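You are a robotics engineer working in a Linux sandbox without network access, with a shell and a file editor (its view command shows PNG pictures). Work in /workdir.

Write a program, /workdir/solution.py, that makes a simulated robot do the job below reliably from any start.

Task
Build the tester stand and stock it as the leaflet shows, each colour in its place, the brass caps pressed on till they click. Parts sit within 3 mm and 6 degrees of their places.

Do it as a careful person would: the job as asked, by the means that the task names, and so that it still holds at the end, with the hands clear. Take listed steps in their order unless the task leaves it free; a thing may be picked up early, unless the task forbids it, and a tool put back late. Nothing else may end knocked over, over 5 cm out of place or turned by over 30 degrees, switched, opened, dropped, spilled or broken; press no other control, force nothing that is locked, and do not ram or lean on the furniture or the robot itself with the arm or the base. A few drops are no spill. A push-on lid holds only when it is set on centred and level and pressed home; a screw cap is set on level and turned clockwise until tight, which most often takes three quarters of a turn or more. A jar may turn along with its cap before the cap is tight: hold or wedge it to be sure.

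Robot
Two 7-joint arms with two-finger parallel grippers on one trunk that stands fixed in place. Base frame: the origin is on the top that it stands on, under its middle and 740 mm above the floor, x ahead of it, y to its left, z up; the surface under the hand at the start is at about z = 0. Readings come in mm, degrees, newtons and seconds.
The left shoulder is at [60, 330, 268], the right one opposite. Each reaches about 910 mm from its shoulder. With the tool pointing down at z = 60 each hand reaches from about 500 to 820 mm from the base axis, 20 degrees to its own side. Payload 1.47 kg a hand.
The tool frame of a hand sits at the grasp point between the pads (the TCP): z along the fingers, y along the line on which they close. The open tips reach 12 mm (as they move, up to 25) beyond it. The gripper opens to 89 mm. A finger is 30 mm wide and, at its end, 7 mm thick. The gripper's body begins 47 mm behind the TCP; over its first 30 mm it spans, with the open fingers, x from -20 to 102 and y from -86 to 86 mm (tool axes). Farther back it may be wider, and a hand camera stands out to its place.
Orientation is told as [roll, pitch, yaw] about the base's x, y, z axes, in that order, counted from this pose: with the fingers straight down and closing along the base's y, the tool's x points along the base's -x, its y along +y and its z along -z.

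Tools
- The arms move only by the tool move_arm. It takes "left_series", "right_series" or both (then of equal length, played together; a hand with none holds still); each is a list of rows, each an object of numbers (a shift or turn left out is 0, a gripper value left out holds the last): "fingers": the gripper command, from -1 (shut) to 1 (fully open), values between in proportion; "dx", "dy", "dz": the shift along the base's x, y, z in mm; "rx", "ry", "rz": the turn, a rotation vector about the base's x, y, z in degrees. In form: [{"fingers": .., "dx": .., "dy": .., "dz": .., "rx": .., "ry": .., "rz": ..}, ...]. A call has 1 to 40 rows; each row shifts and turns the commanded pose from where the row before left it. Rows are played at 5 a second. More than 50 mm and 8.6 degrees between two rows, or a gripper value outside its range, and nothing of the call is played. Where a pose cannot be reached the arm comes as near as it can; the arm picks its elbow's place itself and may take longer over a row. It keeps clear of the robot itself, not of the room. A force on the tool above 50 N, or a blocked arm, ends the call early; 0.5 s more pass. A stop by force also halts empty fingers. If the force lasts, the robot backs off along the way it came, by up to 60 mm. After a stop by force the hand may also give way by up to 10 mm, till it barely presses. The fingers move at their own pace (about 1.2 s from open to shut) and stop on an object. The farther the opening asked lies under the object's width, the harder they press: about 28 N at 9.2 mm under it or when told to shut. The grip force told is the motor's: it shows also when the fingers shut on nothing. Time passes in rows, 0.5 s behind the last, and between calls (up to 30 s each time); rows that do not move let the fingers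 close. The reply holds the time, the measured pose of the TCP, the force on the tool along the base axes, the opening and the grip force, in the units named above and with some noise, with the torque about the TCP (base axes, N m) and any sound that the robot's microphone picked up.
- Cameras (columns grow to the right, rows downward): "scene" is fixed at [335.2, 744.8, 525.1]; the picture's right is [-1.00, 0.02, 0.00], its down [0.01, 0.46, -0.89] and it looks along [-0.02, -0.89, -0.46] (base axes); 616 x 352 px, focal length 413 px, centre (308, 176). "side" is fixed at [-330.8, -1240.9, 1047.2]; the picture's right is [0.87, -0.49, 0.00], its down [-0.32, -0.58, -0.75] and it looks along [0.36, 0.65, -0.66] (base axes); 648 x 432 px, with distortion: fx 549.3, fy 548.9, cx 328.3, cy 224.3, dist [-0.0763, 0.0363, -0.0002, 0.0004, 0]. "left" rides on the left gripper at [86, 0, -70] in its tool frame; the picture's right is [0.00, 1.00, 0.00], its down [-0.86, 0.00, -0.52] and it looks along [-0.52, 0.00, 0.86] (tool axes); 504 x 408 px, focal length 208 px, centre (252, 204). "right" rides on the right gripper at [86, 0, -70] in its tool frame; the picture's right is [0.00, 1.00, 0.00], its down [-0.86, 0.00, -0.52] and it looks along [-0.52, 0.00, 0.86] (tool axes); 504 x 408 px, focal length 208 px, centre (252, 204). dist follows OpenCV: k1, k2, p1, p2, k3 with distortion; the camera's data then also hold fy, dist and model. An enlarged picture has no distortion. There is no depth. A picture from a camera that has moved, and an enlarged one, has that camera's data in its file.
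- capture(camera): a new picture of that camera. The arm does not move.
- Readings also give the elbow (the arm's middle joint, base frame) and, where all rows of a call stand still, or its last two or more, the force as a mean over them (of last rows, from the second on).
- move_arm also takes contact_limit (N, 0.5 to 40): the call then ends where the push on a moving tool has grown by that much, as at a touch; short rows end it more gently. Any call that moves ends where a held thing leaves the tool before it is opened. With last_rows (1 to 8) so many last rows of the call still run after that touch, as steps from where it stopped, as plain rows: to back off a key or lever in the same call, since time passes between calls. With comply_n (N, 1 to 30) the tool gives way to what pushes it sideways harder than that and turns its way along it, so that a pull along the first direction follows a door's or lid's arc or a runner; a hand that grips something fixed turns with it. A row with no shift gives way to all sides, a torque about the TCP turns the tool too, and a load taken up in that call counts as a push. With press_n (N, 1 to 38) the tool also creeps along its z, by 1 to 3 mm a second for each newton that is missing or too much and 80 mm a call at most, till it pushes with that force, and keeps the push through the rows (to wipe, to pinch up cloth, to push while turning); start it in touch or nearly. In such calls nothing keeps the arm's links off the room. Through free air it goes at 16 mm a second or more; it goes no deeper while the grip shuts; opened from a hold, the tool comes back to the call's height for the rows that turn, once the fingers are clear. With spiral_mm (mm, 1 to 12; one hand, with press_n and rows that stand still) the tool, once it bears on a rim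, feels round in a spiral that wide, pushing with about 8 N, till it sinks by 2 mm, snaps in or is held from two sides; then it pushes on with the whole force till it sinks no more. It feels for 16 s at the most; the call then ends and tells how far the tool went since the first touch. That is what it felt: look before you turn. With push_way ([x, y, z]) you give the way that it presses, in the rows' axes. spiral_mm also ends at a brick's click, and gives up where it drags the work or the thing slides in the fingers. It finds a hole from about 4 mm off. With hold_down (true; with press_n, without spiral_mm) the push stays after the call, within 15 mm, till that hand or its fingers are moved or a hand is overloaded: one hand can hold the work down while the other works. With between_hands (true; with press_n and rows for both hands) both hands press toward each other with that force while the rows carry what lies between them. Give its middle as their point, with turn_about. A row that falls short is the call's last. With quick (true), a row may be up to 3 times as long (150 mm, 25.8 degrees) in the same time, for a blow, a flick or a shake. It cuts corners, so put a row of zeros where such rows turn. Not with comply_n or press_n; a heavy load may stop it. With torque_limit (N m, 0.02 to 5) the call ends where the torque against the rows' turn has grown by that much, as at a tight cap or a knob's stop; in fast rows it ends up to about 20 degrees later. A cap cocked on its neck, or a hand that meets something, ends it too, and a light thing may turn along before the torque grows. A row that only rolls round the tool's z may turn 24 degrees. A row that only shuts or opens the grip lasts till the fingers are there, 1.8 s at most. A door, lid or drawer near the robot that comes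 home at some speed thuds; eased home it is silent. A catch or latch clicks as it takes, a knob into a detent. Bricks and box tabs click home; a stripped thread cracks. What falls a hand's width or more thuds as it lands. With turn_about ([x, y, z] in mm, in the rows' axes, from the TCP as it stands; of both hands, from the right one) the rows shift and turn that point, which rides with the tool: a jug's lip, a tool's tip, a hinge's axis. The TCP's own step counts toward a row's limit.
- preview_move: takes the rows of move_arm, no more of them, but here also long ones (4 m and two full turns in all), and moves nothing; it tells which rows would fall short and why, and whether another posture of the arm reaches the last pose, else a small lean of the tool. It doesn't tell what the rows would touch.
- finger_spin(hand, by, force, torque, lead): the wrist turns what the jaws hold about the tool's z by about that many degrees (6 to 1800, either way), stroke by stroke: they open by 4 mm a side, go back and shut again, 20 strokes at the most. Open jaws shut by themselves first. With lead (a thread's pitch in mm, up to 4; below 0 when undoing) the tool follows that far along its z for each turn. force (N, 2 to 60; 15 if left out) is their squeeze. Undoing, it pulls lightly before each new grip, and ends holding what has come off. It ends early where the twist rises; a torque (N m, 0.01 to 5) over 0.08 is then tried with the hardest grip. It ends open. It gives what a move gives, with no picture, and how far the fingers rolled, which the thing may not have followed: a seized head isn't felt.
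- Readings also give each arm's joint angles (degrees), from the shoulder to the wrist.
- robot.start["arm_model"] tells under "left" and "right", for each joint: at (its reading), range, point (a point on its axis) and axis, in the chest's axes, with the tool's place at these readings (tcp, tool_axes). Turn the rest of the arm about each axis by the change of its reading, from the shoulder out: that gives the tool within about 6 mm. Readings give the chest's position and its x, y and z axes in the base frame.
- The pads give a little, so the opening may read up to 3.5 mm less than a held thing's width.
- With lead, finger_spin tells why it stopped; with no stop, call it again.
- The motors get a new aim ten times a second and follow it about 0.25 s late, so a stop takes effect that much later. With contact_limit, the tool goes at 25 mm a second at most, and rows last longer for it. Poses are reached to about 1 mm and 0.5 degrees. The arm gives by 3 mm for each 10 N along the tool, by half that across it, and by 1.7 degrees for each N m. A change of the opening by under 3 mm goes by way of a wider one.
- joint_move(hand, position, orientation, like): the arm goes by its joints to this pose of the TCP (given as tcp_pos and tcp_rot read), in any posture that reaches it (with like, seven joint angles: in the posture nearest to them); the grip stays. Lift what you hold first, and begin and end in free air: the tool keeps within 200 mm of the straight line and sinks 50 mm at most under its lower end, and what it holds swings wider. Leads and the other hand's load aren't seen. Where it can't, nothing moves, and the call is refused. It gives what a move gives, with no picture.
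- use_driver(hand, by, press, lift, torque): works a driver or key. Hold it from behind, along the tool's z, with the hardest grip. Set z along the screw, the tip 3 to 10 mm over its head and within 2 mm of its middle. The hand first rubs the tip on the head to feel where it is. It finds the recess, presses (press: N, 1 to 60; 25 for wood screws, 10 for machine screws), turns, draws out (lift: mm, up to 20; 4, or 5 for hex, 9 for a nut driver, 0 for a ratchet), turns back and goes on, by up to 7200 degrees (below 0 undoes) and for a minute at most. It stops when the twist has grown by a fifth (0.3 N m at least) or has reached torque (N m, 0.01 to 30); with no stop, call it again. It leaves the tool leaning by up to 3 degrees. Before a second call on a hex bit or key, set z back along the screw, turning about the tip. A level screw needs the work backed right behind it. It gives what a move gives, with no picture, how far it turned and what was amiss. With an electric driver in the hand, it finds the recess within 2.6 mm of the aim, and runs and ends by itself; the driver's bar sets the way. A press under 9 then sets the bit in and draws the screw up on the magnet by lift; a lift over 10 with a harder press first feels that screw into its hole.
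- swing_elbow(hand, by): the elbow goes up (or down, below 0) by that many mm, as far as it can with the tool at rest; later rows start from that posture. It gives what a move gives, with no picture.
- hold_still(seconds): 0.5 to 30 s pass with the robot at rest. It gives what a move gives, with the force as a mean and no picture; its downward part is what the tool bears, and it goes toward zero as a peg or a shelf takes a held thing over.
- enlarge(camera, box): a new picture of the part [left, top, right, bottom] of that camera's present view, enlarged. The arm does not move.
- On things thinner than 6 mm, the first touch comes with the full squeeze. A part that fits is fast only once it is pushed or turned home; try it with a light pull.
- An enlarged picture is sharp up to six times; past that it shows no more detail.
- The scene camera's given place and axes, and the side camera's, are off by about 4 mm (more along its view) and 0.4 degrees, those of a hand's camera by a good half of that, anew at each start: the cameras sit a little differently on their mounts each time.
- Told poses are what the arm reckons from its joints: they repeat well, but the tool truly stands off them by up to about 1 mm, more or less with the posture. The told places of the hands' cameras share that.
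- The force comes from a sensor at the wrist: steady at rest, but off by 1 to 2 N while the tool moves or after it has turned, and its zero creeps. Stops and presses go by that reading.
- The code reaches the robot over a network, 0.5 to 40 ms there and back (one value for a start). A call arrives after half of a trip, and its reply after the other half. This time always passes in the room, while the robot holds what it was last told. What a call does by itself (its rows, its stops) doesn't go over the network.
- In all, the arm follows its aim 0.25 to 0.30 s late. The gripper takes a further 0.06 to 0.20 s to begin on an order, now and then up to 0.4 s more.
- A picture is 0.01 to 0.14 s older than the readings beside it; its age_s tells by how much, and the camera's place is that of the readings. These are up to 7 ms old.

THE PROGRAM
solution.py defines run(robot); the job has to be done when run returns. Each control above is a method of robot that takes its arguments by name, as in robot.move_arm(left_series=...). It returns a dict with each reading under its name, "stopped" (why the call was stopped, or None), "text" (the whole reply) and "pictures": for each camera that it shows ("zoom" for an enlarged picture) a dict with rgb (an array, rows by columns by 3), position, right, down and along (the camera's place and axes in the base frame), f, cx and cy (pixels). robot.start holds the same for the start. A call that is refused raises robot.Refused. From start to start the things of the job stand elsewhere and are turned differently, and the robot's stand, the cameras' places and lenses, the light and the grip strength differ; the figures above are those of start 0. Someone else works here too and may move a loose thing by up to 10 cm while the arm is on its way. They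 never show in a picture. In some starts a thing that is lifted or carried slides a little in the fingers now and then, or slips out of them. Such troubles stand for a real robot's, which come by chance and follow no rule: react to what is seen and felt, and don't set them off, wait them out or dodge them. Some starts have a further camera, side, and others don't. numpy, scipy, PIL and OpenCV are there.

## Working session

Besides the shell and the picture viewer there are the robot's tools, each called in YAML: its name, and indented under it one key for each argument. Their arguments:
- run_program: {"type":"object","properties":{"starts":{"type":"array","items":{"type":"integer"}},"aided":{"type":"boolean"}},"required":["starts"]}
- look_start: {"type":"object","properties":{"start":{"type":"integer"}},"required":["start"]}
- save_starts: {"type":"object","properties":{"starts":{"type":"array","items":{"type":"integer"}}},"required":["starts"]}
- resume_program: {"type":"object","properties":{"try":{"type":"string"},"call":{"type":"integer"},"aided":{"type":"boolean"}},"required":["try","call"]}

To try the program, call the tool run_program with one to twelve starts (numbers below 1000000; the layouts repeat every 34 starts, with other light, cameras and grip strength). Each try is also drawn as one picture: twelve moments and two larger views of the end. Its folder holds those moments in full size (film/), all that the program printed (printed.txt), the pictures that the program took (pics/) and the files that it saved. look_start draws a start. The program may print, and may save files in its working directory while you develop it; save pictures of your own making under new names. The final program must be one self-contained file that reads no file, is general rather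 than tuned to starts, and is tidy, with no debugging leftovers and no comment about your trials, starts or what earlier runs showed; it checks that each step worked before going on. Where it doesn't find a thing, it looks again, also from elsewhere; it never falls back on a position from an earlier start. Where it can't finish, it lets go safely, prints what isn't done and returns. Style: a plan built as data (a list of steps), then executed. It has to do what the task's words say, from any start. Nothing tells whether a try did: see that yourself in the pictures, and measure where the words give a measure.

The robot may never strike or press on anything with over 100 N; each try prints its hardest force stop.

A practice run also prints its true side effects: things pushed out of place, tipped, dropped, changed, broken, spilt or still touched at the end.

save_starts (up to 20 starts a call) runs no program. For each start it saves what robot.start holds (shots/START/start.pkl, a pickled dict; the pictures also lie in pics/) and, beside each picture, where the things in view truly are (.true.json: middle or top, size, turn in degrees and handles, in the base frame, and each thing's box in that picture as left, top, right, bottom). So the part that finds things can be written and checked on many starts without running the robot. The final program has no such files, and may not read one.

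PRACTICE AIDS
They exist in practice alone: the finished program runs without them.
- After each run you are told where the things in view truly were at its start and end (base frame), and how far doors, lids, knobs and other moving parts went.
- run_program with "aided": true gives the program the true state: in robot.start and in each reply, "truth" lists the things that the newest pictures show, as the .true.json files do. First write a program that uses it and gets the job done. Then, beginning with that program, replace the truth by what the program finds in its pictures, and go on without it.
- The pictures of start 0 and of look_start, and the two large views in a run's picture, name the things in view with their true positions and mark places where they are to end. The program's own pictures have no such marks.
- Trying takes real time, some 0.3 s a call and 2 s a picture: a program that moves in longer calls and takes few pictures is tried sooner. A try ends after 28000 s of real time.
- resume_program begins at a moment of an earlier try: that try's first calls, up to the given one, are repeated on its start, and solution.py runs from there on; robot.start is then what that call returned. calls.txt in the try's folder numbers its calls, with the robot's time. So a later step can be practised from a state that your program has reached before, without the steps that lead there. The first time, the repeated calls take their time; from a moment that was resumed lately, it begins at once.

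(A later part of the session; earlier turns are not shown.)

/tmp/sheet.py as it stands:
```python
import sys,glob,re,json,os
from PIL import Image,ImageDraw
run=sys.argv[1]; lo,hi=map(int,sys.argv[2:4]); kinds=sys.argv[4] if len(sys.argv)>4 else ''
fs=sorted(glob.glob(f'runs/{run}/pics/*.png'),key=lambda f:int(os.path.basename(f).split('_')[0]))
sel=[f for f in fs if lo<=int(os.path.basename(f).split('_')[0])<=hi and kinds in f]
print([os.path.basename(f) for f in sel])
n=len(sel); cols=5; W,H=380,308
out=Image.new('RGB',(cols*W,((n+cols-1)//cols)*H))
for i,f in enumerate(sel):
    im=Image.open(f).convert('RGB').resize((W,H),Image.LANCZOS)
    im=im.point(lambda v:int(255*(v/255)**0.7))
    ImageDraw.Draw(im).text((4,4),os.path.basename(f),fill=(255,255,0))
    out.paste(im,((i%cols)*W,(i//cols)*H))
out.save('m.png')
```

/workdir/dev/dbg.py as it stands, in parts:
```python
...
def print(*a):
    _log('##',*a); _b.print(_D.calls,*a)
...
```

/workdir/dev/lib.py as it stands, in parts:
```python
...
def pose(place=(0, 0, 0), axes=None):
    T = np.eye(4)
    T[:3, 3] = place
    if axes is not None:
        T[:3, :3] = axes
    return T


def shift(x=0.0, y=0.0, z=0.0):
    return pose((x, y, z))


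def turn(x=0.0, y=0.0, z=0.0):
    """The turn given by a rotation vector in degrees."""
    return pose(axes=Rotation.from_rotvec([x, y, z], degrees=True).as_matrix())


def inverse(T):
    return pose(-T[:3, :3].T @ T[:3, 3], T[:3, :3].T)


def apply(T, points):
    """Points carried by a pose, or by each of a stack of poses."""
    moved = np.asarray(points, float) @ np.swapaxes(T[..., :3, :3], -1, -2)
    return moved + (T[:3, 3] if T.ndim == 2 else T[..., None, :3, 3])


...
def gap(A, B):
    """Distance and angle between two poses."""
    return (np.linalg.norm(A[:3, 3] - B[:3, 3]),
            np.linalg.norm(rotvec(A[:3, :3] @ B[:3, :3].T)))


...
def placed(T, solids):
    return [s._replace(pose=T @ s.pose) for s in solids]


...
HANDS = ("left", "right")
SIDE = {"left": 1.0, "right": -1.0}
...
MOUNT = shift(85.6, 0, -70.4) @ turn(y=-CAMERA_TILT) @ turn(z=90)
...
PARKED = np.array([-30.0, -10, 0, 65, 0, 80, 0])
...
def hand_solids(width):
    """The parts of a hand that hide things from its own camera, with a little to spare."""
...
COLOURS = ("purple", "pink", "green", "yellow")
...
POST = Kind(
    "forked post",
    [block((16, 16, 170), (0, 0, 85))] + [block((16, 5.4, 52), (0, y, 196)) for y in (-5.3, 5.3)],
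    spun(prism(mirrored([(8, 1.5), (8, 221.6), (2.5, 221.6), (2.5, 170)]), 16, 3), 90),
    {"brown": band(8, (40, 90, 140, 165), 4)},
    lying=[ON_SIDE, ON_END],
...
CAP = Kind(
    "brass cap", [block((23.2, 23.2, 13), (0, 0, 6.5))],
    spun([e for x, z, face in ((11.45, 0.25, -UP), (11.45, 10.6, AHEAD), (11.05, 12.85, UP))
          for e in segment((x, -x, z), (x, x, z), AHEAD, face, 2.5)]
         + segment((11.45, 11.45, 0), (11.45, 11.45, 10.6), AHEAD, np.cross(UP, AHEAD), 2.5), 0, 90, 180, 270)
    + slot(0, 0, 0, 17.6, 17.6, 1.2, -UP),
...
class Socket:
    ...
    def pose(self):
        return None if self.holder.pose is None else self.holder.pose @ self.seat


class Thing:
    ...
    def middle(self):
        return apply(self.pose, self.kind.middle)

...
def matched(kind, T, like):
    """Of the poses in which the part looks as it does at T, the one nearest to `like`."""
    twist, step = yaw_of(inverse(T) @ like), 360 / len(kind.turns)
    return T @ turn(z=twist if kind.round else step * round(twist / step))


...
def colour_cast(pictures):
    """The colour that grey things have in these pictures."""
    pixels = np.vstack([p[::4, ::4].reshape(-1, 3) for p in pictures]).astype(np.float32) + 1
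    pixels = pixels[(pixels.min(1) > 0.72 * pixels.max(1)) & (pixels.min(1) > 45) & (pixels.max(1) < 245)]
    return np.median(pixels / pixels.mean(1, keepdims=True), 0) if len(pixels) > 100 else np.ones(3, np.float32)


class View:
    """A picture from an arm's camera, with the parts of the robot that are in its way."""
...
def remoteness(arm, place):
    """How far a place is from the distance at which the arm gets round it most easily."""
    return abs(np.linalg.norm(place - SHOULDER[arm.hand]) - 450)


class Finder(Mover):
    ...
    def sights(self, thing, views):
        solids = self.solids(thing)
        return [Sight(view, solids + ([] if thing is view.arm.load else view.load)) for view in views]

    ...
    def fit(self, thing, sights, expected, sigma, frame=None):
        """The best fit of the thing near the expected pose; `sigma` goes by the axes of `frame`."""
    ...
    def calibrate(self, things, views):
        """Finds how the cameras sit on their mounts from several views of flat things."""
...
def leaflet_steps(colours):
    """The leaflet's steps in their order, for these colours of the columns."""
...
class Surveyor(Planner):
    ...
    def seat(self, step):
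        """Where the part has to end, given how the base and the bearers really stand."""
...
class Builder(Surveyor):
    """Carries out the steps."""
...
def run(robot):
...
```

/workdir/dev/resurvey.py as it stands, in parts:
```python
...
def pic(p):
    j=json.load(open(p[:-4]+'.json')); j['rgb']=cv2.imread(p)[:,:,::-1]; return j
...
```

View /workdir/m.png

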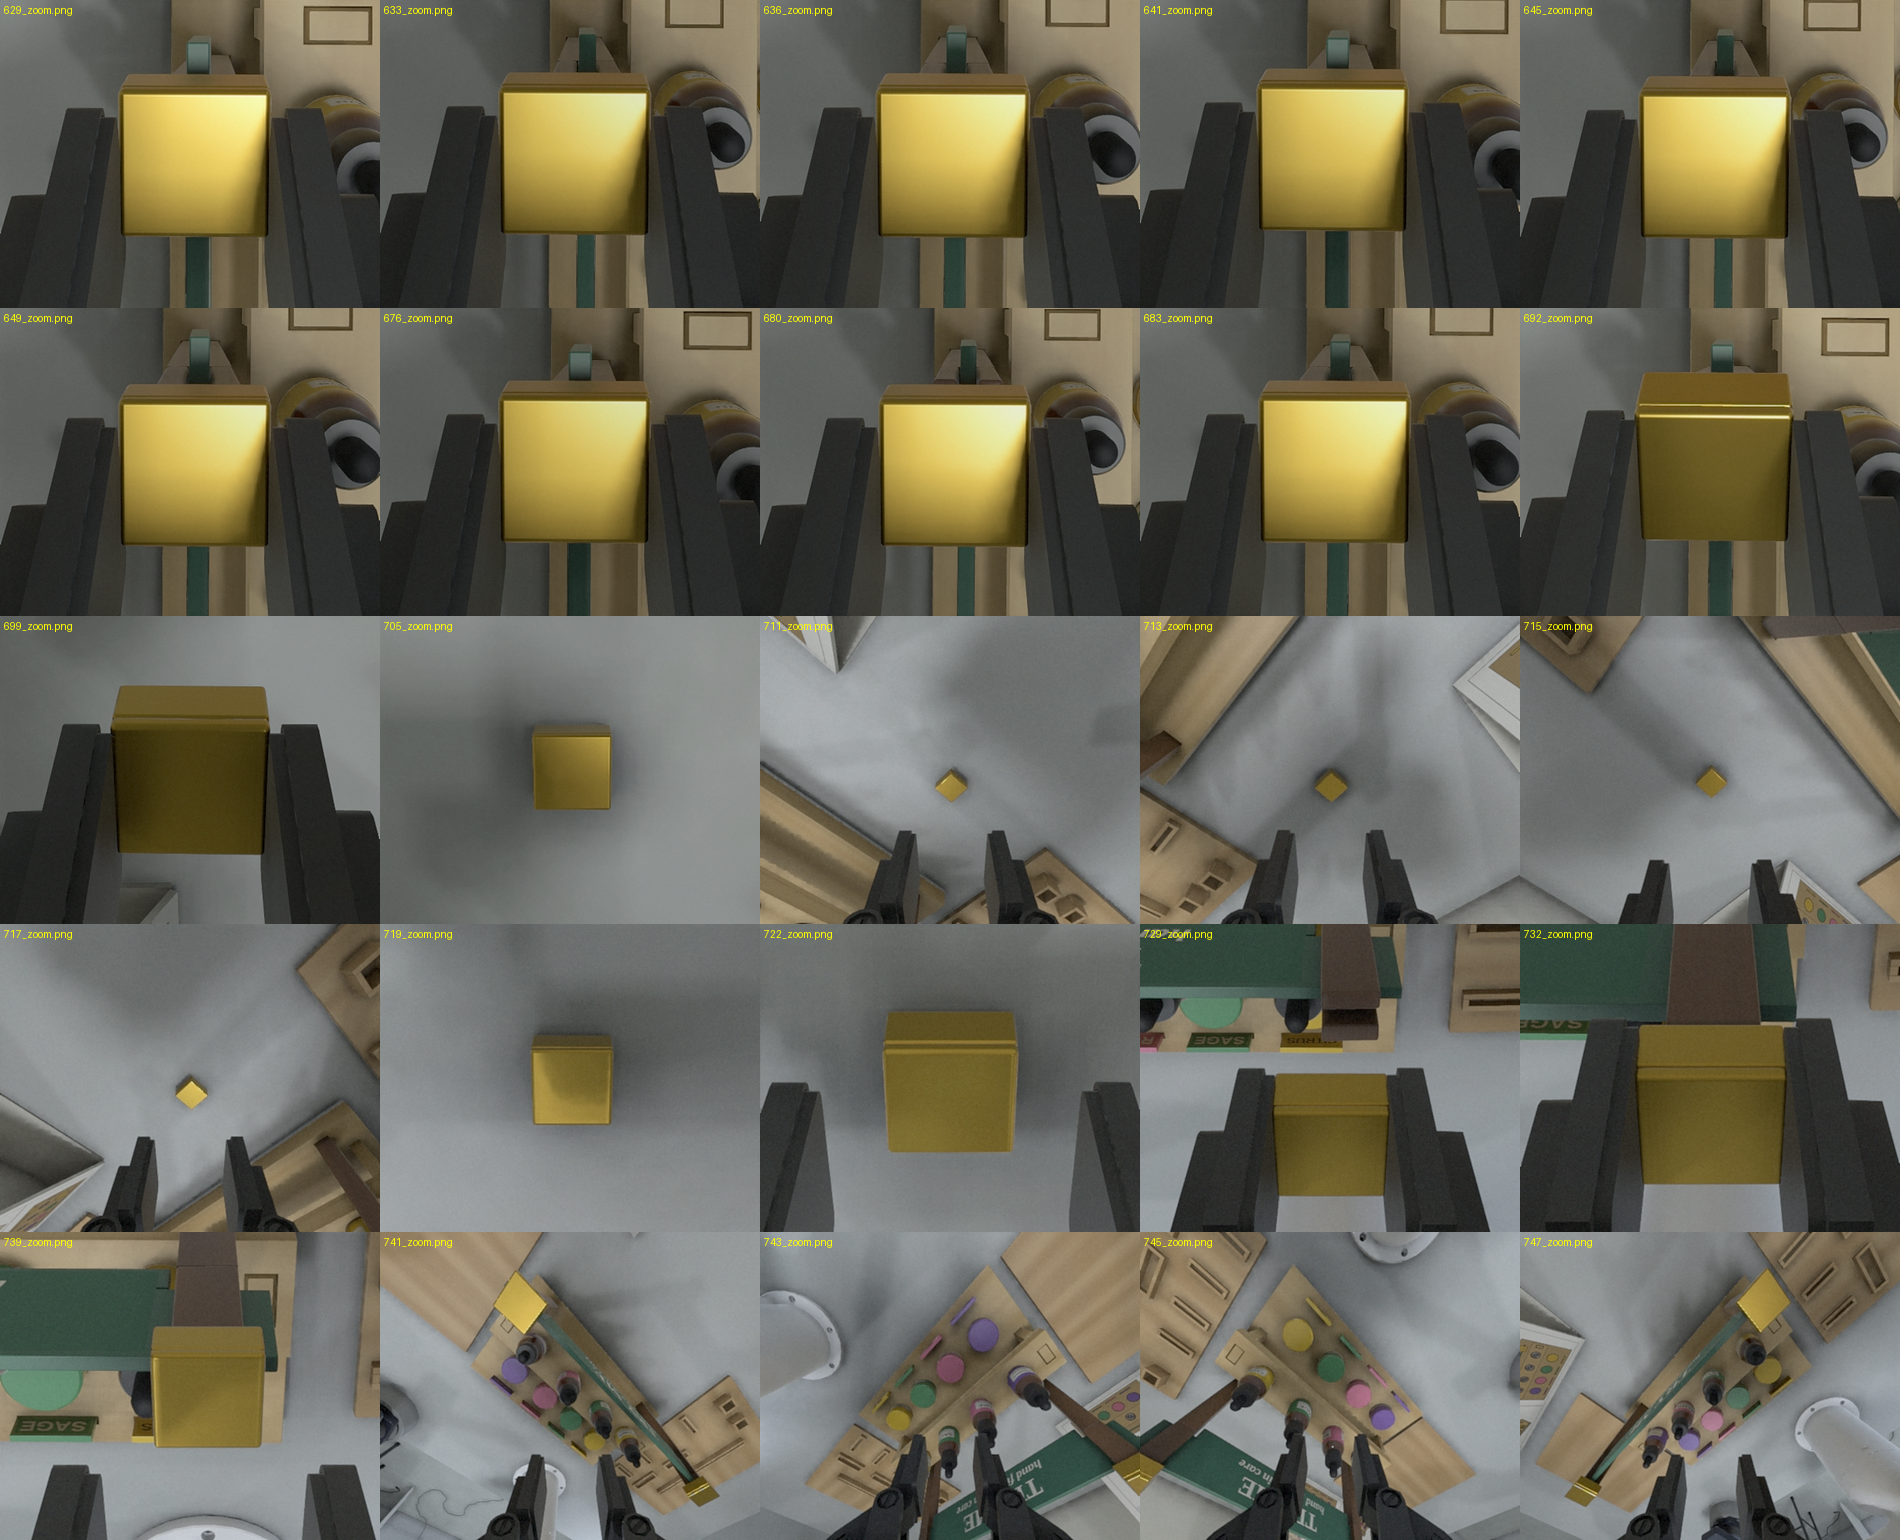

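```bash
cd /workdir && cat > dev/capcheck.py <<'E'
"""Offline: where the caps, posts and yellow parts are in the last four views of a run."""
from resurvey import *
def check(run,x,y,yaw):
    P=sorted((p for p in glob.glob(f'/workdir/runs/{run}/pics/*.png') if '/000_' not in p),key=lambda p:int(p.split('/')[-1].split('_')[0]))
    wides={'left':pic(P[0]),'right':pic(P[1])}
    class R:
        start={f'{h}_{k}':v for h in HANDS for k,v in {'tcp_pos':[300,SIDE[h]*400,400],'tcp_rot':[0,0,0],'joint angles':PARKED,'force':[0,0,0],'width':88.8,'grasp_force':0}.items()}
        def capture(s,camera): return {'pictures':{camera:wides[camera]}}
    b=Builder(R()); b.base.pose=shift(x,y,0)@turn(z=yaw)
    steps=leaflet_steps(COLOURS); free=list(b.parts)
    for st,so in zip(steps,b.seats):
        t=next(t for t in free if (t.kind,t.colour)==(st.kind,st.colour)); free.remove(t); t.socket=so; t.pose=so.pose(); st.thing=t; st.socket=so
    a=min(b.arms.values(),key=lambda a:remoteness(a,b.base.middle())); views=[]
    for p in P[-4:]:
        j=pic(p); u,_,vt=np.linalg.svd(np.c_[j['right'],j['down'],j['along']])
        a.tool=pose(j['position'],u@vt)@inverse(MOUNT)
        views.append(View(j,a,placed(a.tool,hand_solids(40))+placed(a.tool,hand_solids(25))))
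    a.cast=colour_cast([v.rgb for v in views])
    b.calibrate([b.base],views); b.calibrate([b.base],views)
    out=[]
    for st in steps:
        if st.kind in (CAP,POST) or st.colour=='yellow':
            t=st.thing; f=b.fit(t,b.sights(t,views),st.socket.pose(),np.array([3,3,2,1.5,1.5,3.]))
            T=matched(t.kind,f.pose,st.socket.pose())
            d=(apply(T,t.kind.middle)-apply(st.socket.pose(),t.kind.middle))@b.base.pose[:3,:3]
            out.append('%s%+d %s %.0fd e%d'%(t.kind.name.split()[-1],st.seat[0,3],d.round(1).tolist(),gap(T,st.socket.pose())[1],100*f.edges))
    print(run[-3:],'|'.join(out[-4:]),'\n     ','|'.join(out[:-4]),flush=True)
B={'039':{170:(292,-267,-7),171:(280,-220,-90),176:(274,-233,-93),178:(270,184,-93),179:(276,-108,-90),180:(280,-120,-90),181:(506,-273,-9),183:(280,-120,-90),184:(265,-124,-92),185:(280,-20,-90),186:(276,-86,-90),187:(433,-158,-177)},
   '040':{196:(280,-220,-90),188:(282,-124,-84),190:(280,-120,-90),191:(223,-27,-175),193:(274,-119,-91),194:(263,-213,-88),195:(280,-20,-90),197:(263,-186,180),199:(258,-100,173),200:(251,-140,-12),201:(271,178,-85)}}
if __name__=='__main__':
    for s,p in B[sys.argv[1]].items(): check(f'{sys.argv[1]}_start{s}',*p)
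E
cd dev; (timeout 400 python3 capcheck.py 039 > /tmp/a.txt 2>&1 & timeout 400 python3 capcheck.py 040 > /tmp/b.txt 2>&1; wait); cat /tmp/b.txt /tmp/a.txt
```

```text
196 post-110 [-1.3, -0.2, -0.1] 4d e74|post+110 [2.2, -0.7, 0.2] 4d e67|cap-110 [-2.3, 0.3, -2.0] 2d e64|cap+110 [4.2, 0.4, -1.4] 1d e68 
      bottle+93 [1.2, 0.8, -2.1] 0d e46|jar+93 [1.0, -0.2, -0.7] 1d e55|plate+93 [-0.0, 0.2, -0.1] 1d e61
188 post-110 [0.5, 0.2, -2.0] 1d e77|post+110 [0.1, -1.7, 0.9] 6d e59|cap-110 [-0.4, -0.1, -0.5] 2d e62|cap+110 [-0.2, -0.3, -0.7] 2d e70 
      bottle+93 [-0.4, 1.6, -0.5] 0d e48|jar+93 [-0.4, -0.2, 0.2] 0d e56|plate+93 [-0.3, 0.1, 0.4] 1d e69
190 post-110 [-0.8, -0.4, -0.8] 3d e89|post+110 [-0.7, -0.8, -0.2] 3d e81|cap-110 [-0.8, -0.3, -0.2] 0d e69|cap+110 [-0.9, -0.4, 0.2] 1d e72 
      bottle+93 [-0.9, 0.4, -0.3] 0d e58|jar+93 [0.4, -0.4, -0.2] 1d e62|plate+93 [0.0, -0.8, -0.0] 0d e75
191 post-110 [-0.2, -1.0, 0.5] 4d e69|post+110 [-0.1, -1.1, -0.3] 5d e68|cap-110 [-0.8, -1.8, 0.5] 3d e54|cap+110 [-0.2, 0.1, -0.8] 2d e61 
      bottle+93 [-1.1, -0.7, -1.3] 1d e42|jar+93 [-0.0, -0.1, -0.6] 1d e56|plate+93 [-0.1, -0.6, -1.2] 0d e60
193 post-110 [0.4, -0.5, 0.4] 5d e67|post+110 [0.1, -0.6, -0.0] 4d e75|cap-110 [0.1, 0.2, -0.7] 2d e73|cap+110 [0.4, -0.1, -1.0] 1d e64 
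      bottle+93 [-0.4, 0.9, -1.6] 0d e50|jar+93 [0.4, -0.2, -0.5] 0d e59|plate+93 [-0.2, -0.4, -0.8] 0d e65
194 post-110 [-0.5, -0.6, -0.8] 5d e75|post+110 [1.3, -1.2, -0.4] 5d e63|cap-110 [-0.6, -0.5, -0.6] 4d e63|cap+110 [3.9, -0.2, -0.7] 1d e68 
      bottle+93 [0.4, 1.0, -1.0] 0d e46|jar+93 [0.2, -0.6, -0.3] 0d e55|plate+93 [0.2, -0.3, -0.7] 0d e62
195 post-110 [0.2, -0.5, -0.5] 4d e85|post+110 [-0.1, -1.1, 0.9] 4d e75|cap-110 [-0.2, -0.7, -0.1] 2d e60|cap+110 [0.3, -0.6, -0.5] 3d e70 
      bottle+93 [1.2, 0.5, -0.8] 1d e50|jar+93 [-0.4, -0.1, -0.2] 0d e56|plate+93 [0.3, -0.6, -0.1] 0d e66
197 post-110 [-0.5, -0.7, 4.5] 4d e65|post+110 [-1.0, -0.4, -0.4] 4d e84|cap-110 [0.5, -0.8, 0.5] 2d e69|cap+110 [0.1, -1.6, 1.0] 3d e54 
      bottle+93 [-1.1, 0.5, 0.6] 0d e53|jar+93 [0.2, -0.6, -0.5] 1d e63|plate+93 [0.2, -0.2, 0.1] 1d e78
199 post-110 [0.8, 0.1, 1.3] 1d e59|post+110 [0.5, -0.8, -0.5] 1d e73|cap-110 [0.9, 0.0, 0.4] 1d e73|cap+110 [0.8, -0.9, 0.7] 1d e69 
      bottle+93 [-0.8, -0.6, -0.0] 0d e59|jar+93 [-0.5, -0.4, -0.1] 1d e62|plate+93 [0.1, -0.5, 0.4] 0d e77
200 post-110 [0.3, -1.0, 1.5] 8d e52|post+110 [-0.1, 0.8, -0.4] 1d e66|cap-110 [-0.3, 0.8, -0.6] 2d e72|cap+110 [0.5, 0.4, -0.1] 3d e69 
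      bottle+93 [0.9, 0.9, -0.6] 1d e45|jar+93 [-0.3, -0.1, 0.6] 2d e60|plate+93 [-0.1, 0.4, 0.3] 0d e64
201 post-110 [-0.1, 0.2, 0.4] 2d e82|post+110 [0.3, -0.7, 1.5] 5d e60|cap-110 [-0.4, -0.1, 0.3] 1d e56|cap+110 [0.3, 0.5, -0.3] 2d e67 
      bottle+93 [0.1, 0.9, -0.9] 1d e51|jar+93 [0.0, -0.2, -0.4] 1d e60|plate+93 [0.4, 0.3, -0.1] 0d e78
170 post-110 [-0.2, -0.3, -0.3] 4d e71|post+110 [-0.0, 0.1, 0.0] 2d e81|cap-110 [0.0, 0.4, 0.1] 2d e69|cap+110 [0.8, 0.1, -0.2] 2d e70 
      bottle+93 [0.7, 1.1, -0.9] 0d e54|jar+93 [0.3, 0.5, -0.0] 2d e60|plate+93 [0.3, -0.1, 0.3] 0d e74
171 post-110 [-0.2, -0.4, -0.0] 4d e88|post+110 [-0.5, -1.0, -0.7] 4d e79|cap-110 [-0.3, -1.9, 0.2] 3d e58|cap+110 [-0.5, -0.8, 0.7] 3d e70 
      bottle+93 [-0.3, 0.4, 0.3] 0d e53|jar+93 [0.2, -0.3, 0.2] 0d e61|plate+93 [-0.4, 0.2, 0.5] 1d e74
176 post-110 [-0.2, -0.3, -0.4] 4d e68|post+110 [-0.2, -0.6, -0.5] 3d e80|cap-110 [-0.6, 0.2, -0.2] 1d e69|cap+110 [0.1, 0.0, -0.4] 0d e67 
      bottle+93 [-0.2, 0.8, -1.1] 0d e51|jar+93 [0.2, -0.3, -0.5] 0d e56|plate+93 [-0.2, 0.0, -0.4] 1d e65
178 post-110 [-0.1, -1.4, 1.6] 5d e66|post+110 [0.2, -0.4, 0.3] 2d e85|cap-110 [0.4, 0.7, -0.2] 2d e55|cap+110 [-0.2, -1.4, 0.8] 1d e55 
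      bottle+93 [0.1, 1.2, -0.9] 0d e49|jar+93 [0.3, -0.3, -0.7] 0d e63|plate+93 [0.1, -0.6, 0.1] 0d e77
179 post-110 [-1.1, -0.4, -1.1] 3d e78|post+110 [-0.1, 0.1, -0.0] 3d e70|cap-110 [-1.4, 0.5, -1.8] 3d e72|cap+110 [0.3, 0.7, -0.5] 1d e64 
      bottle+93 [0.9, 1.6, -1.2] 0d e52|jar+93 [0.8, -0.7, -0.5] 0d e57|plate+93 [-0.1, -0.5, -0.4] 0d e65
180 post-110 [-0.3, -1.2, 0.9] 4d e70|post+110 [0.3, -0.5, -0.6] 4d e78|cap-110 [-0.3, -0.8, -0.4] 2d e70|cap+110 [0.5, 0.3, -0.2] 3d e70 
      bottle+93 [-0.6, 1.2, -0.8] 0d e51|jar+93 [0.7, 0.0, -0.4] 0d e58|plate+93 [-0.5, 0.2, -0.6] 0d e64
181 post-110 [-0.0, -0.1, 0.9] 4d e54|post+110 [0.3, 0.5, -0.0] 0d e65|cap-110 [-0.1, 0.1, -0.3] 2d e68|cap+110 [0.9, 0.5, 0.1] 2d e64 
      bottle+93 [0.5, -1.3, -0.5] 0d e49|jar+93 [0.3, 0.2, 0.5] 1d e54|plate+93 [0.4, -0.2, 0.4] 0d e68
183 post-110 [-1.1, -0.5, -0.9] 5d e79|post+110 [-0.4, -0.5, 0.0] 4d e75|cap-110 [-1.8, 0.3, -1.5] 2d e66|cap+110 [-0.0, 0.4, -1.0] 4d e69 
      bottle+93 [0.1, 1.3, -1.3] 1d e41|jar+93 [0.3, -0.3, -0.3] 0d e53|plate+93 [-0.3, 0.3, -1.1] 1d e56
184 post-110 [-0.3, 0.1, 0.8] 3d e70|post+110 [-0.2, -0.7, 0.2] 3d e78|cap-110 [-0.8, 0.7, -0.2] 2d e74|cap+110 [0.1, -0.1, -0.5] 1d e75 
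      bottle+93 [1.1, 1.3, -0.9] 0d e58|jar+93 [0.4, 0.1, -0.3] 0d e61|plate+93 [-0.5, -0.0, 0.3] 0d e81
185 post-110 [0.7, -0.7, 1.4] 4d e71|post+110 [0.0, -0.9, -0.1] 4d e77|cap-110 [1.0, -0.6, 0.7] 1d e68|cap+110 [0.4, -0.5, 0.4] 3d e70 
      bottle+93 [-0.3, 1.3, -0.1] 0d e56|jar+93 [-0.2, -1.0, 0.0] 0d e58|plate+93 [0.2, -0.3, -0.2] 1d e68
186 post-110 [0.5, -0.6, -2.0] 3d e83|post+110 [-0.4, -0.7, 0.0] 4d e76|cap-110 [0.8, -0.8, 0.2] 3d e66|cap+110 [-0.5, -0.2, 0.1] 2d e69 
      bottle+93 [-0.8, 1.2, -0.2] 0d e51|jar+93 [-0.1, 0.1, 0.0] 0d e60|plate+93 [-0.2, 0.2, 0.0] 1d e73
187 post-110 [-0.5, -0.7, -0.5] 3d e80|post+110 [0.0, 0.3, 1.3] 3d e64|cap-110 [-0.2, -0.4, 0.1] 1d e76|cap+110 [0.2, 0.5, -0.2] 2d e74 
      bottle+93 [-1.2, -0.5, -0.8] 0d e64|jar+93 [0.5, -0.7, -0.8] 0d e65|plate+93 [-0.2, -0.2, -0.1] 0d e78
```

```bash
cd /workdir && sed -n 520,556p solution.py; sed -n 1110,1288p solution.py
```

```text
           Grip(0, 30, 0, 30, 5, 1), Grip(0, 20.5, 0, 62, 6, 2)])
JAR = Kind(
    "cream jar", [rod(40, 0, 40)],
    ring(20, 2.2, 3.5, faces=(-90, 0)) + ring(20.1, 15.1, 3, faces=(0, 0))
    + ring(20.2, 38.8, 3, faces=(0, 45)) + ring(18.8, 40.3, 2.5, faces=(45, 90)),
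    {"own": band(20, (26, 35), 10) + patch((-12, 0, 12), (-12, 0, 12), [40], UP)},
    flank([((20.1, 3), (20.1, 38))], 3),
    turns=range(0, 360, 10), lying=[ON_SIDE, UPSIDE_DOWN],
    grips=[Grip(0, 40, 0, 20, 17, 0), Grip(0, 40, 0, 27, 6, 0.7)])
PLATE = Kind(
    "name plate", [block((42, 4, 34), (0, 0, 17))], slab(42, 4, 1.2, 34, 2),
    {"own": both_faces(span(14, 4.7), 4, (6, 9, 12)) + both_faces((-17, 0, 17), 4, (18, 31.5))
     + patch((-15, -5, 5, 15), [0], [34], UP)
     + [p for s in (1, -1) for p in patch([21 * s], [0], (4, 12, 20, 28), (s, 0, 0))]},
    lying=[ON_SIDE], grips=[Grip(90, 42, 0, 18.5, 16, 0), Grip(0, 4, 0, 17.5, 16, 3)])
POST = Kind(
    "forked post",
    [block((16, 16, 170), (0, 0, 85))] + [block((16, 5.4, 52), (0, y, 196)) for y in (-5.3, 5.3)],
    spun(prism(mirrored([(8, 1.5), (8, 221.6), (2.5, 221.6), (2.5, 170)]), 16, 3), 90),
    {"brown": band(8, (40, 90, 140, 165), 4)},
    lying=[ON_SIDE, ON_END],
    grips=[Grip(across, 16, 0, tip, 6.5, cost) for across in (0, 90) for tip, cost in ((170, 0), (115, 0.5))])
SIGN = Kind(
    "header sign", [block((256, 4, 38), (0, 0, 33)), block((202, 4, 14), (0, 0, 7))],
    prism(mirrored([(101, 1.2), (101, 15.2), (128, 15.2), (128, 52)]), 4, 3),
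    {"green": both_faces((-115, -90, -70, 70, 90, 115), 4, (25, 45)) + patch(span(100, 40), [0], [52], UP)},
    lying=[ON_SIDE], grips=[Grip(0, 4, -36, 22, 16, 0), Grip(0, 4, 0, 22, 16, 1)])
CAP = Kind(
    "brass cap", [block((23.2, 23.2, 13), (0, 0, 6.5))],
    spun([e for x, z, face in ((11.45, 0.25, -UP), (11.45, 10.6, AHEAD), (11.05, 12.85, UP))
          for e in segment((x, -x, z), (x, x, z), AHEAD, face, 2.5)]
         + segment((11.45, 11.45, 0), (11.45, 11.45, 10.6), AHEAD, np.cross(UP, AHEAD), 2.5), 0, 90, 180, 270)
    + slot(0, 0, 0, 17.6, 17.6, 1.2, -UP),
    {"brass": [p for z, normal in ((13, UP), (0, -UP)) for p in patch((-7, 0, 7), (-7, 0, 7), [z], normal)]
     + band(11.6, [6], 4)},
    turns=range(0, 360, 90), lying=[ON_SIDE, UPSIDE_DOWN], grips=[Grip(0, 23.2, 0, 2.5, 9.5, 0)])

    def leeway(self, arm, joints, floor):
        """Each kind of room that an arm on its way has to spare, for each posture."""
        body, solids = arm.body(), self.solids()
        tool = carried(link_poses(arm.hand, joints)[-1], body)
        return np.c_[self.arm_room(arm, joints, body, solids),
                     room(tool, solids + self.keep_out + MAST) - 30,
                     (tool[..., 2] - tool[..., 3]).min(-1) - floor]

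    def open_way(self, arm, a, b, spare, floor):
        """Whether the joints can go straight from a to b; `spare` is the leeway at both ends."""
        count = int(np.clip(np.abs((b - a) * [1, 1, 1, 0.8, 0.5, 0.5, 0.3]).sum() / 3, 3, 60))
        joints = np.linspace(a, b, count + 1)
        path = link_poses(arm.hand, joints)[-1][:, :3, 3]
        bulge = np.linalg.norm(path - np.linspace(path[0], path[-1], count + 1), axis=1).max()
        if bulge > 150 or path[:, 2].min() < min(path[0, 2], path[-1, 2]) - 35:
            return False
        from_ends = np.abs(joints[:, None] - [a, b]).max(-1)
        needed = np.minimum(np.min(spare + from_ends[..., None] / 4, 1), 0) - 2
        return all((self.leeway(arm, joints[part], floor) >= needed[part]).all()
                   for part in (slice(2, None, 4), np.arange(count + 1) % 4 != 2))

    def nearest_posture(self, arm, tool, like):
        joints = postures(arm.hand, tool, 1.0)
        return joints[np.argmin(((joints - like) ** 2).sum(1))] if len(joints) else None

    def stopovers(self, arm, goal, count):
        """Postures that a way round things may lead through."""
        out, line = [PARKED], np.linspace(arm.joints, goal, 5)
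        tools = link_poses(arm.hand, line)[-1]
        tools[:, :3, 3] = np.linspace(tools[0, :3, 3], tools[-1, :3, 3], 5)
        for tool, like in zip(tools, line):
            out += [self.nearest_posture(arm, shift(z=lift) @ tool, like) for lift in (20, 50, 85, 130, 170, 260)]
        out = [joints for joints in out if joints is not None]
        pairs = np.array(out + [arm.joints, goal])[self.random.integers(len(out) + 2, size=(2, count))]
        share = self.random.random((count, 1))
        scatter = self.random.normal(size=(count, 7)) * self.random.uniform(0, 40, (count, 1))
        mixed = pairs[0] * share + pairs[1] * (1 - share) + scatter
        return np.vstack([out, mixed[joint_slack(mixed) > 4]])

    def route(self, arm, goal, floor):
        """The postures along a short free way to the goal; a load is carried as low as may be."""
        nodes = np.array([arm.joints, goal])
        spare = self.leeway(arm, nodes, floor)
        tested = {}
        for count, least, most in ROUTE_SEARCHES:
            if count:
                extra = self.stopovers(arm, goal, count)
                leeway = self.leeway(arm, extra, floor)
                clear = leeway.min(1) > 0
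                nodes, spare = np.vstack([nodes, extra[clear]]), np.vstack([spare, leeway[clear]])
            change = np.abs(nodes[:, None] - nodes)
            height = spare[:, -1] - spare[:2, -1].max()
            barred = ((height < least) | (height > most)) & (np.arange(len(nodes)) > 1) & bool(arm.load)
            cost = 45 + change.max(-1) + change[..., :6].sum(-1) / 2 + np.maximum(height, 0) * bool(arm.load)
            cost[(change[..., :6].max(-1) > 110) | barred] = np.inf
            for _ in range(count + 2):
                for pair, free in tested.items():
                    if not free:
                        cost[pair] = cost[pair[::-1]] = np.inf
                before = dijkstra(cost, indices=0, return_predecessors=True)[1]
                if before[1] < 0:
                    break
                chain = [1]
                while chain[0]:
                    chain.insert(0, before[chain[0]])
                for a, b in zip(chain, chain[1:]):
                    if (a, b) not in tested:
                        tested[a, b] = self.open_way(arm, nodes[a], nodes[b], spare[[a, b]], floor)
                    if not tested[a, b]:
                        break
                else:
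                    return nodes[chain[1:]]
        raise Setback(f"no free way for the {arm.hand} arm")

    def joint_move(self, arm, tool, like):
        """Moves by the joints; tells whether the robot took the order."""
        attitude = Rotation.from_matrix((tool @ DOWN)[:3, :3]).as_euler("xyz", degrees=True)
        try:
            reply = self.robot.joint_move(hand=arm.hand, position=tool[:3, 3].tolist(),
                                          orientation=attitude.tolist(), like=like.tolist())
        except self.robot.Refused:
            return False
        arm.aim = tool
        if self.read(reply)["stopped"]:
            raise Setback(f"the {arm.hand} arm was stopped on its way")
        return True

    def swing(self, arm, joints, splits=2):
        """Goes to a posture. A move that the robot refuses is split up, and at last made in rows."""
        tool = link_poses(arm.hand, joints)[-1]
        if self.joint_move(arm, tool, joints):
            return
        if splits:
            self.swing(arm, (arm.joints + joints) / 2, splits - 1)
            self.swing(arm, joints, splits - 1)
        elif not self.glide(arm, tool, contact_limit=10) or max(gap(arm.tool, tool)) > 8:
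            raise Setback(f"the {arm.hand} arm does not get through")

    def travel(self, arm, goal, floor=CRUISE):
        """Takes the arm to a posture, with hand and load above the loose things."""
        for _ in range(3 if np.abs(arm.joints - goal).max() > 1 else 0):
            for joints in self.route(arm, goal, floor):
                self.swing(arm, joints)
                if np.abs(arm.joints - joints).max() > 25:
                    break
            else:
                return
        if max(gap(arm.tool, link_poses(arm.hand, goal)[-1])) > 8:
            raise Setback(f"the {arm.hand} arm does not get through")

    def park(self, arm, floor=CRUISE):
        if np.abs(arm.joints - PARKED).max() > 12:
            self.travel(arm, PARKED, floor)

    def play(self, arm, steps, width=None, **options):
        """Plays steps (shift, rotation vector); the jaws set out for `width` with the first."""
        rows = [dict(zip(("dx", "dy", "dz", "rx", "ry", "rz"), map(float, step))) for step in steps]
        if width is not None:
            rows[0]["fingers"] = float(np.clip(2 * width / OPEN - 1, -1, 1))
        for step in steps:
            arm.aim = pose(arm.aim[:3, 3] + step[:3], (turn(*step[3:]) @ arm.aim)[:3, :3])
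        reply = self.read(self.robot.move_arm(**{f"{arm.hand}_series": rows}, **options))
        if reply["stopped"] or "press_n" in options:
            arm.aim = arm.tool
        return reply

    def glide(self, arm, tool, stride=30.0, **options):
        """Takes the tool straight to a pose; tells whether it got there without a stop."""
        change = np.r_[tool[:3, 3] - arm.aim[:3, 3], rotvec(tool @ inverse(arm.aim))]
        count = max(np.linalg.norm(change[:3]) / stride, np.linalg.norm(change[3:]) / 6, 1)
        count = min(int(np.ceil(count)), 40)
        return not self.play(arm, [change / count] * count, **options)["stopped"]

    def climb(self, arm, strides, **options):
        """Moves the tool up, or down, by each of the strides."""
        return self.play(arm, np.outer(strides, [0, 0, 1, 0, 0, 0]), **options)

    def push(self, arm, force, rows):
        """Presses straight down and gives way to the sides."""
        return self.play(arm, np.zeros((rows, 6)), press_n=force, comply_n=2, push_way=[0, 0, -1])

    def wiggle(self, arm, radius):
        """Goes once round a small circle while pressing lightly down."""
        circle = radius * spokes(8)
        shifts = np.diff(np.vstack([0 * UP, circle, circle[0], 0 * UP]), axis=0)
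        self.play(arm, np.c_[shifts, 0 * shifts], press_n=3, push_way=[0, 0, -1])

    def ease(self, arm):
        """Ends a push, which has left the commanded pose below the true one."""
        if not self.joint_move(arm, arm.tool, arm.joints):
            self.climb(arm, [0.8 * max(arm.force[2], 0)])
        arm.aim = arm.tool

    def jaws(self, arm, width):
        self.play(arm, np.zeros((1, 6)), width)

    def hover_height(self, arm, tool):
        """How far above this pose the hand and its load are clear of everything."""
        lifts = np.arange(0, 300, 10.0)
        balls = carried(np.array([shift(z=lift) @ tool for lift in lifts]), arm.body())
        clear = (room(balls, self.solids()) > 33) & ((balls[..., 2] - balls[..., 3]).min(1) > CRUISE + 3)
        return lifts[np.argmax(clear) if clear.any() else -1]

    def hover(self, arm, tool, like):
        """Takes the arm to a place above a pose of the tool, in a posture near `like`."""
        for lift in np.linspace(self.hover_height(arm, tool), HOVER, 8):
            joints = self.nearest_posture(arm, shift(z=lift) @ tool, like)
            if joints is not None and np.abs(joints - like).max() < 60:
                return self.travel(arm, joints)
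        raise Setback(f"out of the {arm.hand} arm's reach")

    def rise(self, arm):
        """Lifts the hand straight up till it is free to travel, gently at first."""
        height = self.hover_height(arm, arm.tool)
        if height:
            strides = np.diff(np.minimum(np.cumsum([0, 4, 8, 12, 16] + [25] * 12), height))
            self.climb(arm, strides[strides > 0])
```

```bash
cd /workdir && sed -n '470,596p' runs/040_start194/calls.txt | tr '\n' ';' | sed 's/move_arm/M/g;s/joint_move/J/g;s/capture/C/g;s/enlarge/E/g'; echo; python3 /tmp/sheet.py 040_start194 545 640 zoom; grep -h "SINK.*\(sign\|cap\)" runs/038_start*/log.txt | cut -c1-150
```

```text
470 794.3 s M;471 795.7 s M;472 796.4 s J;473 797.4 s M;474 799.1 s M;475 799.1 s C;476 799.1 s E;477 802.2 s J;478 802.2 s C;479 802.3 s E;480 805.6 s M;481 805.6 s E;482 808.5 s M;483 809.9 s M;484 812.0 s M;485 813.9 s J;486 813.9 s C;487 813.9 s E;488 820.4 s M;489 820.4 s C;490 820.4 s E;491 821.3 s M;492 822.1 s M;493 822.8 s M;494 827.9 s M;495 829.2 s M;496 829.9 s J;497 831.1 s M;498 832.8 s M;499 832.8 s C;500 832.8 s E;501 834.3 s J;502 835.9 s J;503 835.9 s C;504 835.9 s E;505 839.6 s M;506 839.6 s E;507 841.8 s M;508 843.1 s M;509 845.2 s M;510 846.5 s J;511 848.0 s J;512 848.0 s C;513 848.0 s E;514 850.1 s M;515 850.1 s C;516 850.1 s E;517 851.1 s M;518 851.9 s M;519 852.6 s M;520 857.7 s M;521 860.8 s M;522 861.6 s J;523 864.7 s M;524 865.5 s J;525 868.6 s M;526 869.4 s J;527 871.1 s M;528 871.9 s J;529 873.4 s M;530 874.1 s J;531 875.5 s M;532 876.2 s J;533 877.5 s M;534 878.3 s J;535 879.2 s M;536 881.0 s M;537 881.0 s C;538 881.0 s E;539 884.6 s J;540 884.6 s C;541 884.6 s E;542 890.4 s M;543 890.5 s E;544 892.9 s M;545 894.2 s M;546 896.4 s M;547 898.5 s J;548 898.5 s C;549 898.5 s E;550 901.0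 s M;551 901.0 s C;552 901.0 s E;553 905.0 s M;554 906.3 s M;555 907.0 s J;556 908.2 s M;557 909.7 s M;558 909.7 s C;559 909.7 s E;560 913.0 s J;561 915.4 s J;562 917.8 s J;563 919.4 s J;564 919.4 s C;565 919.4 s E;566 924.0 s M;567 924.0 s E;568 926.4 s M;569 927.8 s M;570 929.9 s M;571 934.4 s J;572 938.1 s J;573 938.1 s C;574 938.1 s E;575 940.5 s M;576 940.5 s C;577 940.5 s E;578 944.8 s M;579 946.1 s M;580 946.9 s J;581 947.8 s M;582 949.3 s M;583 949.3 s C;584 949.3 s E;585 951.0 s J;586 954.5 s J;587 957.5 s J;588 957.5 s E;589 959.9 s J;590 959.9 s E;591 965.7 s J;592 965.7 s E;593 969.0 s J;594 969.0 s E;595 972.7 s J;
['549_zoom.png', '553_zoom.png', '555_zoom.png', '562_zoom.png', '565_zoom.png', '588_zoom.png', '591_zoom.png', '593_zoom.png', '599_zoom.png', '602_zoom.png', '609_zoom.png', '616_zoom.png', '618_zoom.png', '625_zoom.png', '628_zoom.png', '635_zoom.png', '639_zoom.png']
 503  828 SINK header sign at +0 mm True proud -0.7 calls 4 at [-0.4  1.6 -0.7 -0.1 -0.1 -0.1]
 531  865 SINK brass cap at -110 mm True proud -0.0 calls 7 at [-0.9  1.4 -0.1 -0.   0.2 -0.4]
 553  892 SINK brass cap at +110 mm True proud -0.1 calls 3 at [-0.4  1.9 -0.1  0.  -0.1 -0.1]
 496  794 SINK header sign at +0 mm True proud -0.5 calls 4 at [-1.1 -0.3 -0.5 -0.3  0.  -0.1]
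 528  852 SINK brass cap at -110 mm True proud -0.2 calls 3 at [-0.7 -0.4 -0.2  0.2  0.1 -0.3]
 552  887 SINK brass cap at +110 mm True proud 0.7 calls 3 at [ 0.2 -2.   0.7  0.4  0.6 -0.3]
 531  887 SINK header sign at +0 mm True proud -0.9 calls 4 at [-1.7  1.6 -0.9  0.3  0.2 -0. ]
 557  925 SINK brass cap at -110 mm True proud 0.1 calls 7 at [-0.2  0.8  0.1  0.2 -0.3  0.1]
 603  984 SINK brass cap at +110 mm True proud 0.3 calls 23 at [ 0.6  0.1  0.3 -0.1 -0.  -0.6]
 481  771 SINK header sign at +0 mm True proud -0.5 calls 4 at [-0.3  0.4 -0.5  0.2 -0.   0. ]
 519  829 SINK brass cap at -110 mm True proud 0.4 calls 19 at [ 0.3  0.3  0.3  0.   0.  -0.1]
 546  866 SINK brass cap at +110 mm True proud 0.3 calls 7 at [1.2 0.  0.3 0.1 0.1 0.1]
 489  770 SINK header sign at +0 mm False proud 1.3 calls 17 at [-7.1  6.3  1.3  0.2  0.4 -0.3]
 507  801 SINK header sign at +0 mm True proud 1.3 calls 6 at [-0.9  1.8  1.3  0.4 -1.2 -0.1]
 528  830 SINK brass cap at -110 mm True proud 0.2 calls 3 at [-2.   0.6  0.1  0.   0.1  0.4]
 554  868 SINK brass cap at +110 mm True proud -0.1 calls 3 at [ 0.8 -0.1 -0.1  0.2 -0.5  0.3]
 497  805 SINK header sign at +0 mm True proud 3.5 calls 8 at [1.5 0.6 3.5 0.5 2.2 0.2]
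 529  854 SINK brass cap at -110 mm True proud -0.3 calls 3 at [ 2.  -0.8 -0.4 -0.2  0.2 -0. ]
 618  987 SINK brass cap at +110 mm False proud 9.3 calls 30 at [-0.6  0.2  9.3  0.1 -0.1 -0.1]
 656 1031 SINK brass cap at +110 mm False proud 9.4 calls 30 at [-1.4  0.7  9.4  0.1 -0.1 -0.1]
 691 1072 SINK brass cap at +110 mm True proud -0.7 calls 27 at [ 1.7  0.2 -0.7  0.  -0.1  0.1]
 494  826 SINK header sign at +0 mm True proud 1.8 calls 6 at [ 0.9 -1.8  1.8  0.  -0.6  0.1]
 515  858 SINK brass cap at -110 mm True proud -0.1 calls 3 at [-0.  -1.8 -0.1 -0.1  0.1  0.1]
 565  923 SINK brass cap at +110 mm False proud 10.7 calls 30 at [ 0.2  1.2 10.7  0.1  0.4  0.6]
 603  966 SINK brass cap at +110 mm False proud 10.7 calls 30 at [ 0.1  1.2 10.6 -0.   0.1  0.7]
 641 1009 SINK brass cap at +110 mm False proud 10.3 calls 30 at [-0.5  1.1 10.2  0.  -0.1  0.5]
 680 1055 SINK brass cap at +110 mm True proud 0.7 calls 31 at [-0.7  1.3  0.6  0.  -0.   0. ]
 469  765 SINK header sign at +0 mm True proud -0.3 calls 4 at [-0.6  0.2 -0.3 -0.1  0.  -0.1]
 494  798 SINK brass cap at -110 mm True proud 0.7 calls 3 at [ 1.  -0.3  0.7  0.3  0.  -1.1]
 545  868 SINK brass cap at +110 mm True proud 0.4 calls 31 at [-0.4  0.4  0.4  0.3  0.1 -0.4]
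 502  827 SINK header sign at +0 mm True proud -0.7 calls 4 at [-0.9  0.5 -0.7 -0.3 -0.   0.1]
 530  863 SINK brass cap at -110 mm True proud 0.1 calls 7 at [-2.   1.6 -0.1 -0.2 -0.4 -0.6]
 568  921 SINK brass cap at +110 mm True proud -0.0 calls 3 at [ 0.2  1.4 -0.1 -0.1  0.1  0.2]
 500  807 SINK header sign at +0 mm True proud -0.5 calls 4 at [ 0.7  0.7 -0.5  0.  -0.1  0. ]
 526  847 SINK brass cap at -110 mm True proud -0.1 calls 3 at [ 1.6  1.  -0.1 -0.1  0.2  0.4]
 577  920 SINK brass cap at +110 mm False proud 11.0 calls 30 at [ 1.1  1.5 11.1 -0.3 -0.1  0.7]
 592  938 SINK brass cap at +110 mm True proud 0.9 calls 7 at [ 0.9 -0.   0.9 -0.  -0.   0.3]
 523  866 SINK header sign at +0 mm True proud -0.6 calls 4 at [-1.2  1.7 -0.6 -0.1  0.   0.3]
 556  909 SINK brass cap at -110 mm True proud 0.1 calls 13 at [-1.8 -0.2 -0.   0.1 -0.1  0.2]
 582  940 SINK brass cap at +110 mm True proud -0.1 calls 3 at [ 0.4 -0.5 -0.1  0.   0.4 -0.5]
 481  775 SINK header sign at +0 mm True proud -0.5 calls 4 at [-1.   0.5 -0.5  0.2  0.1 -0.1]
 519  837 SINK brass cap at -110 mm True proud 1.0 calls 9 at [ 0.9  0.2  0.9  0.1 -0.9  0.4]
 560  899 SINK brass cap at +110 mm True proud 0.5 calls 3 at [ 0.5  0.2  0.4 -0.  -0.   0.1]
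```

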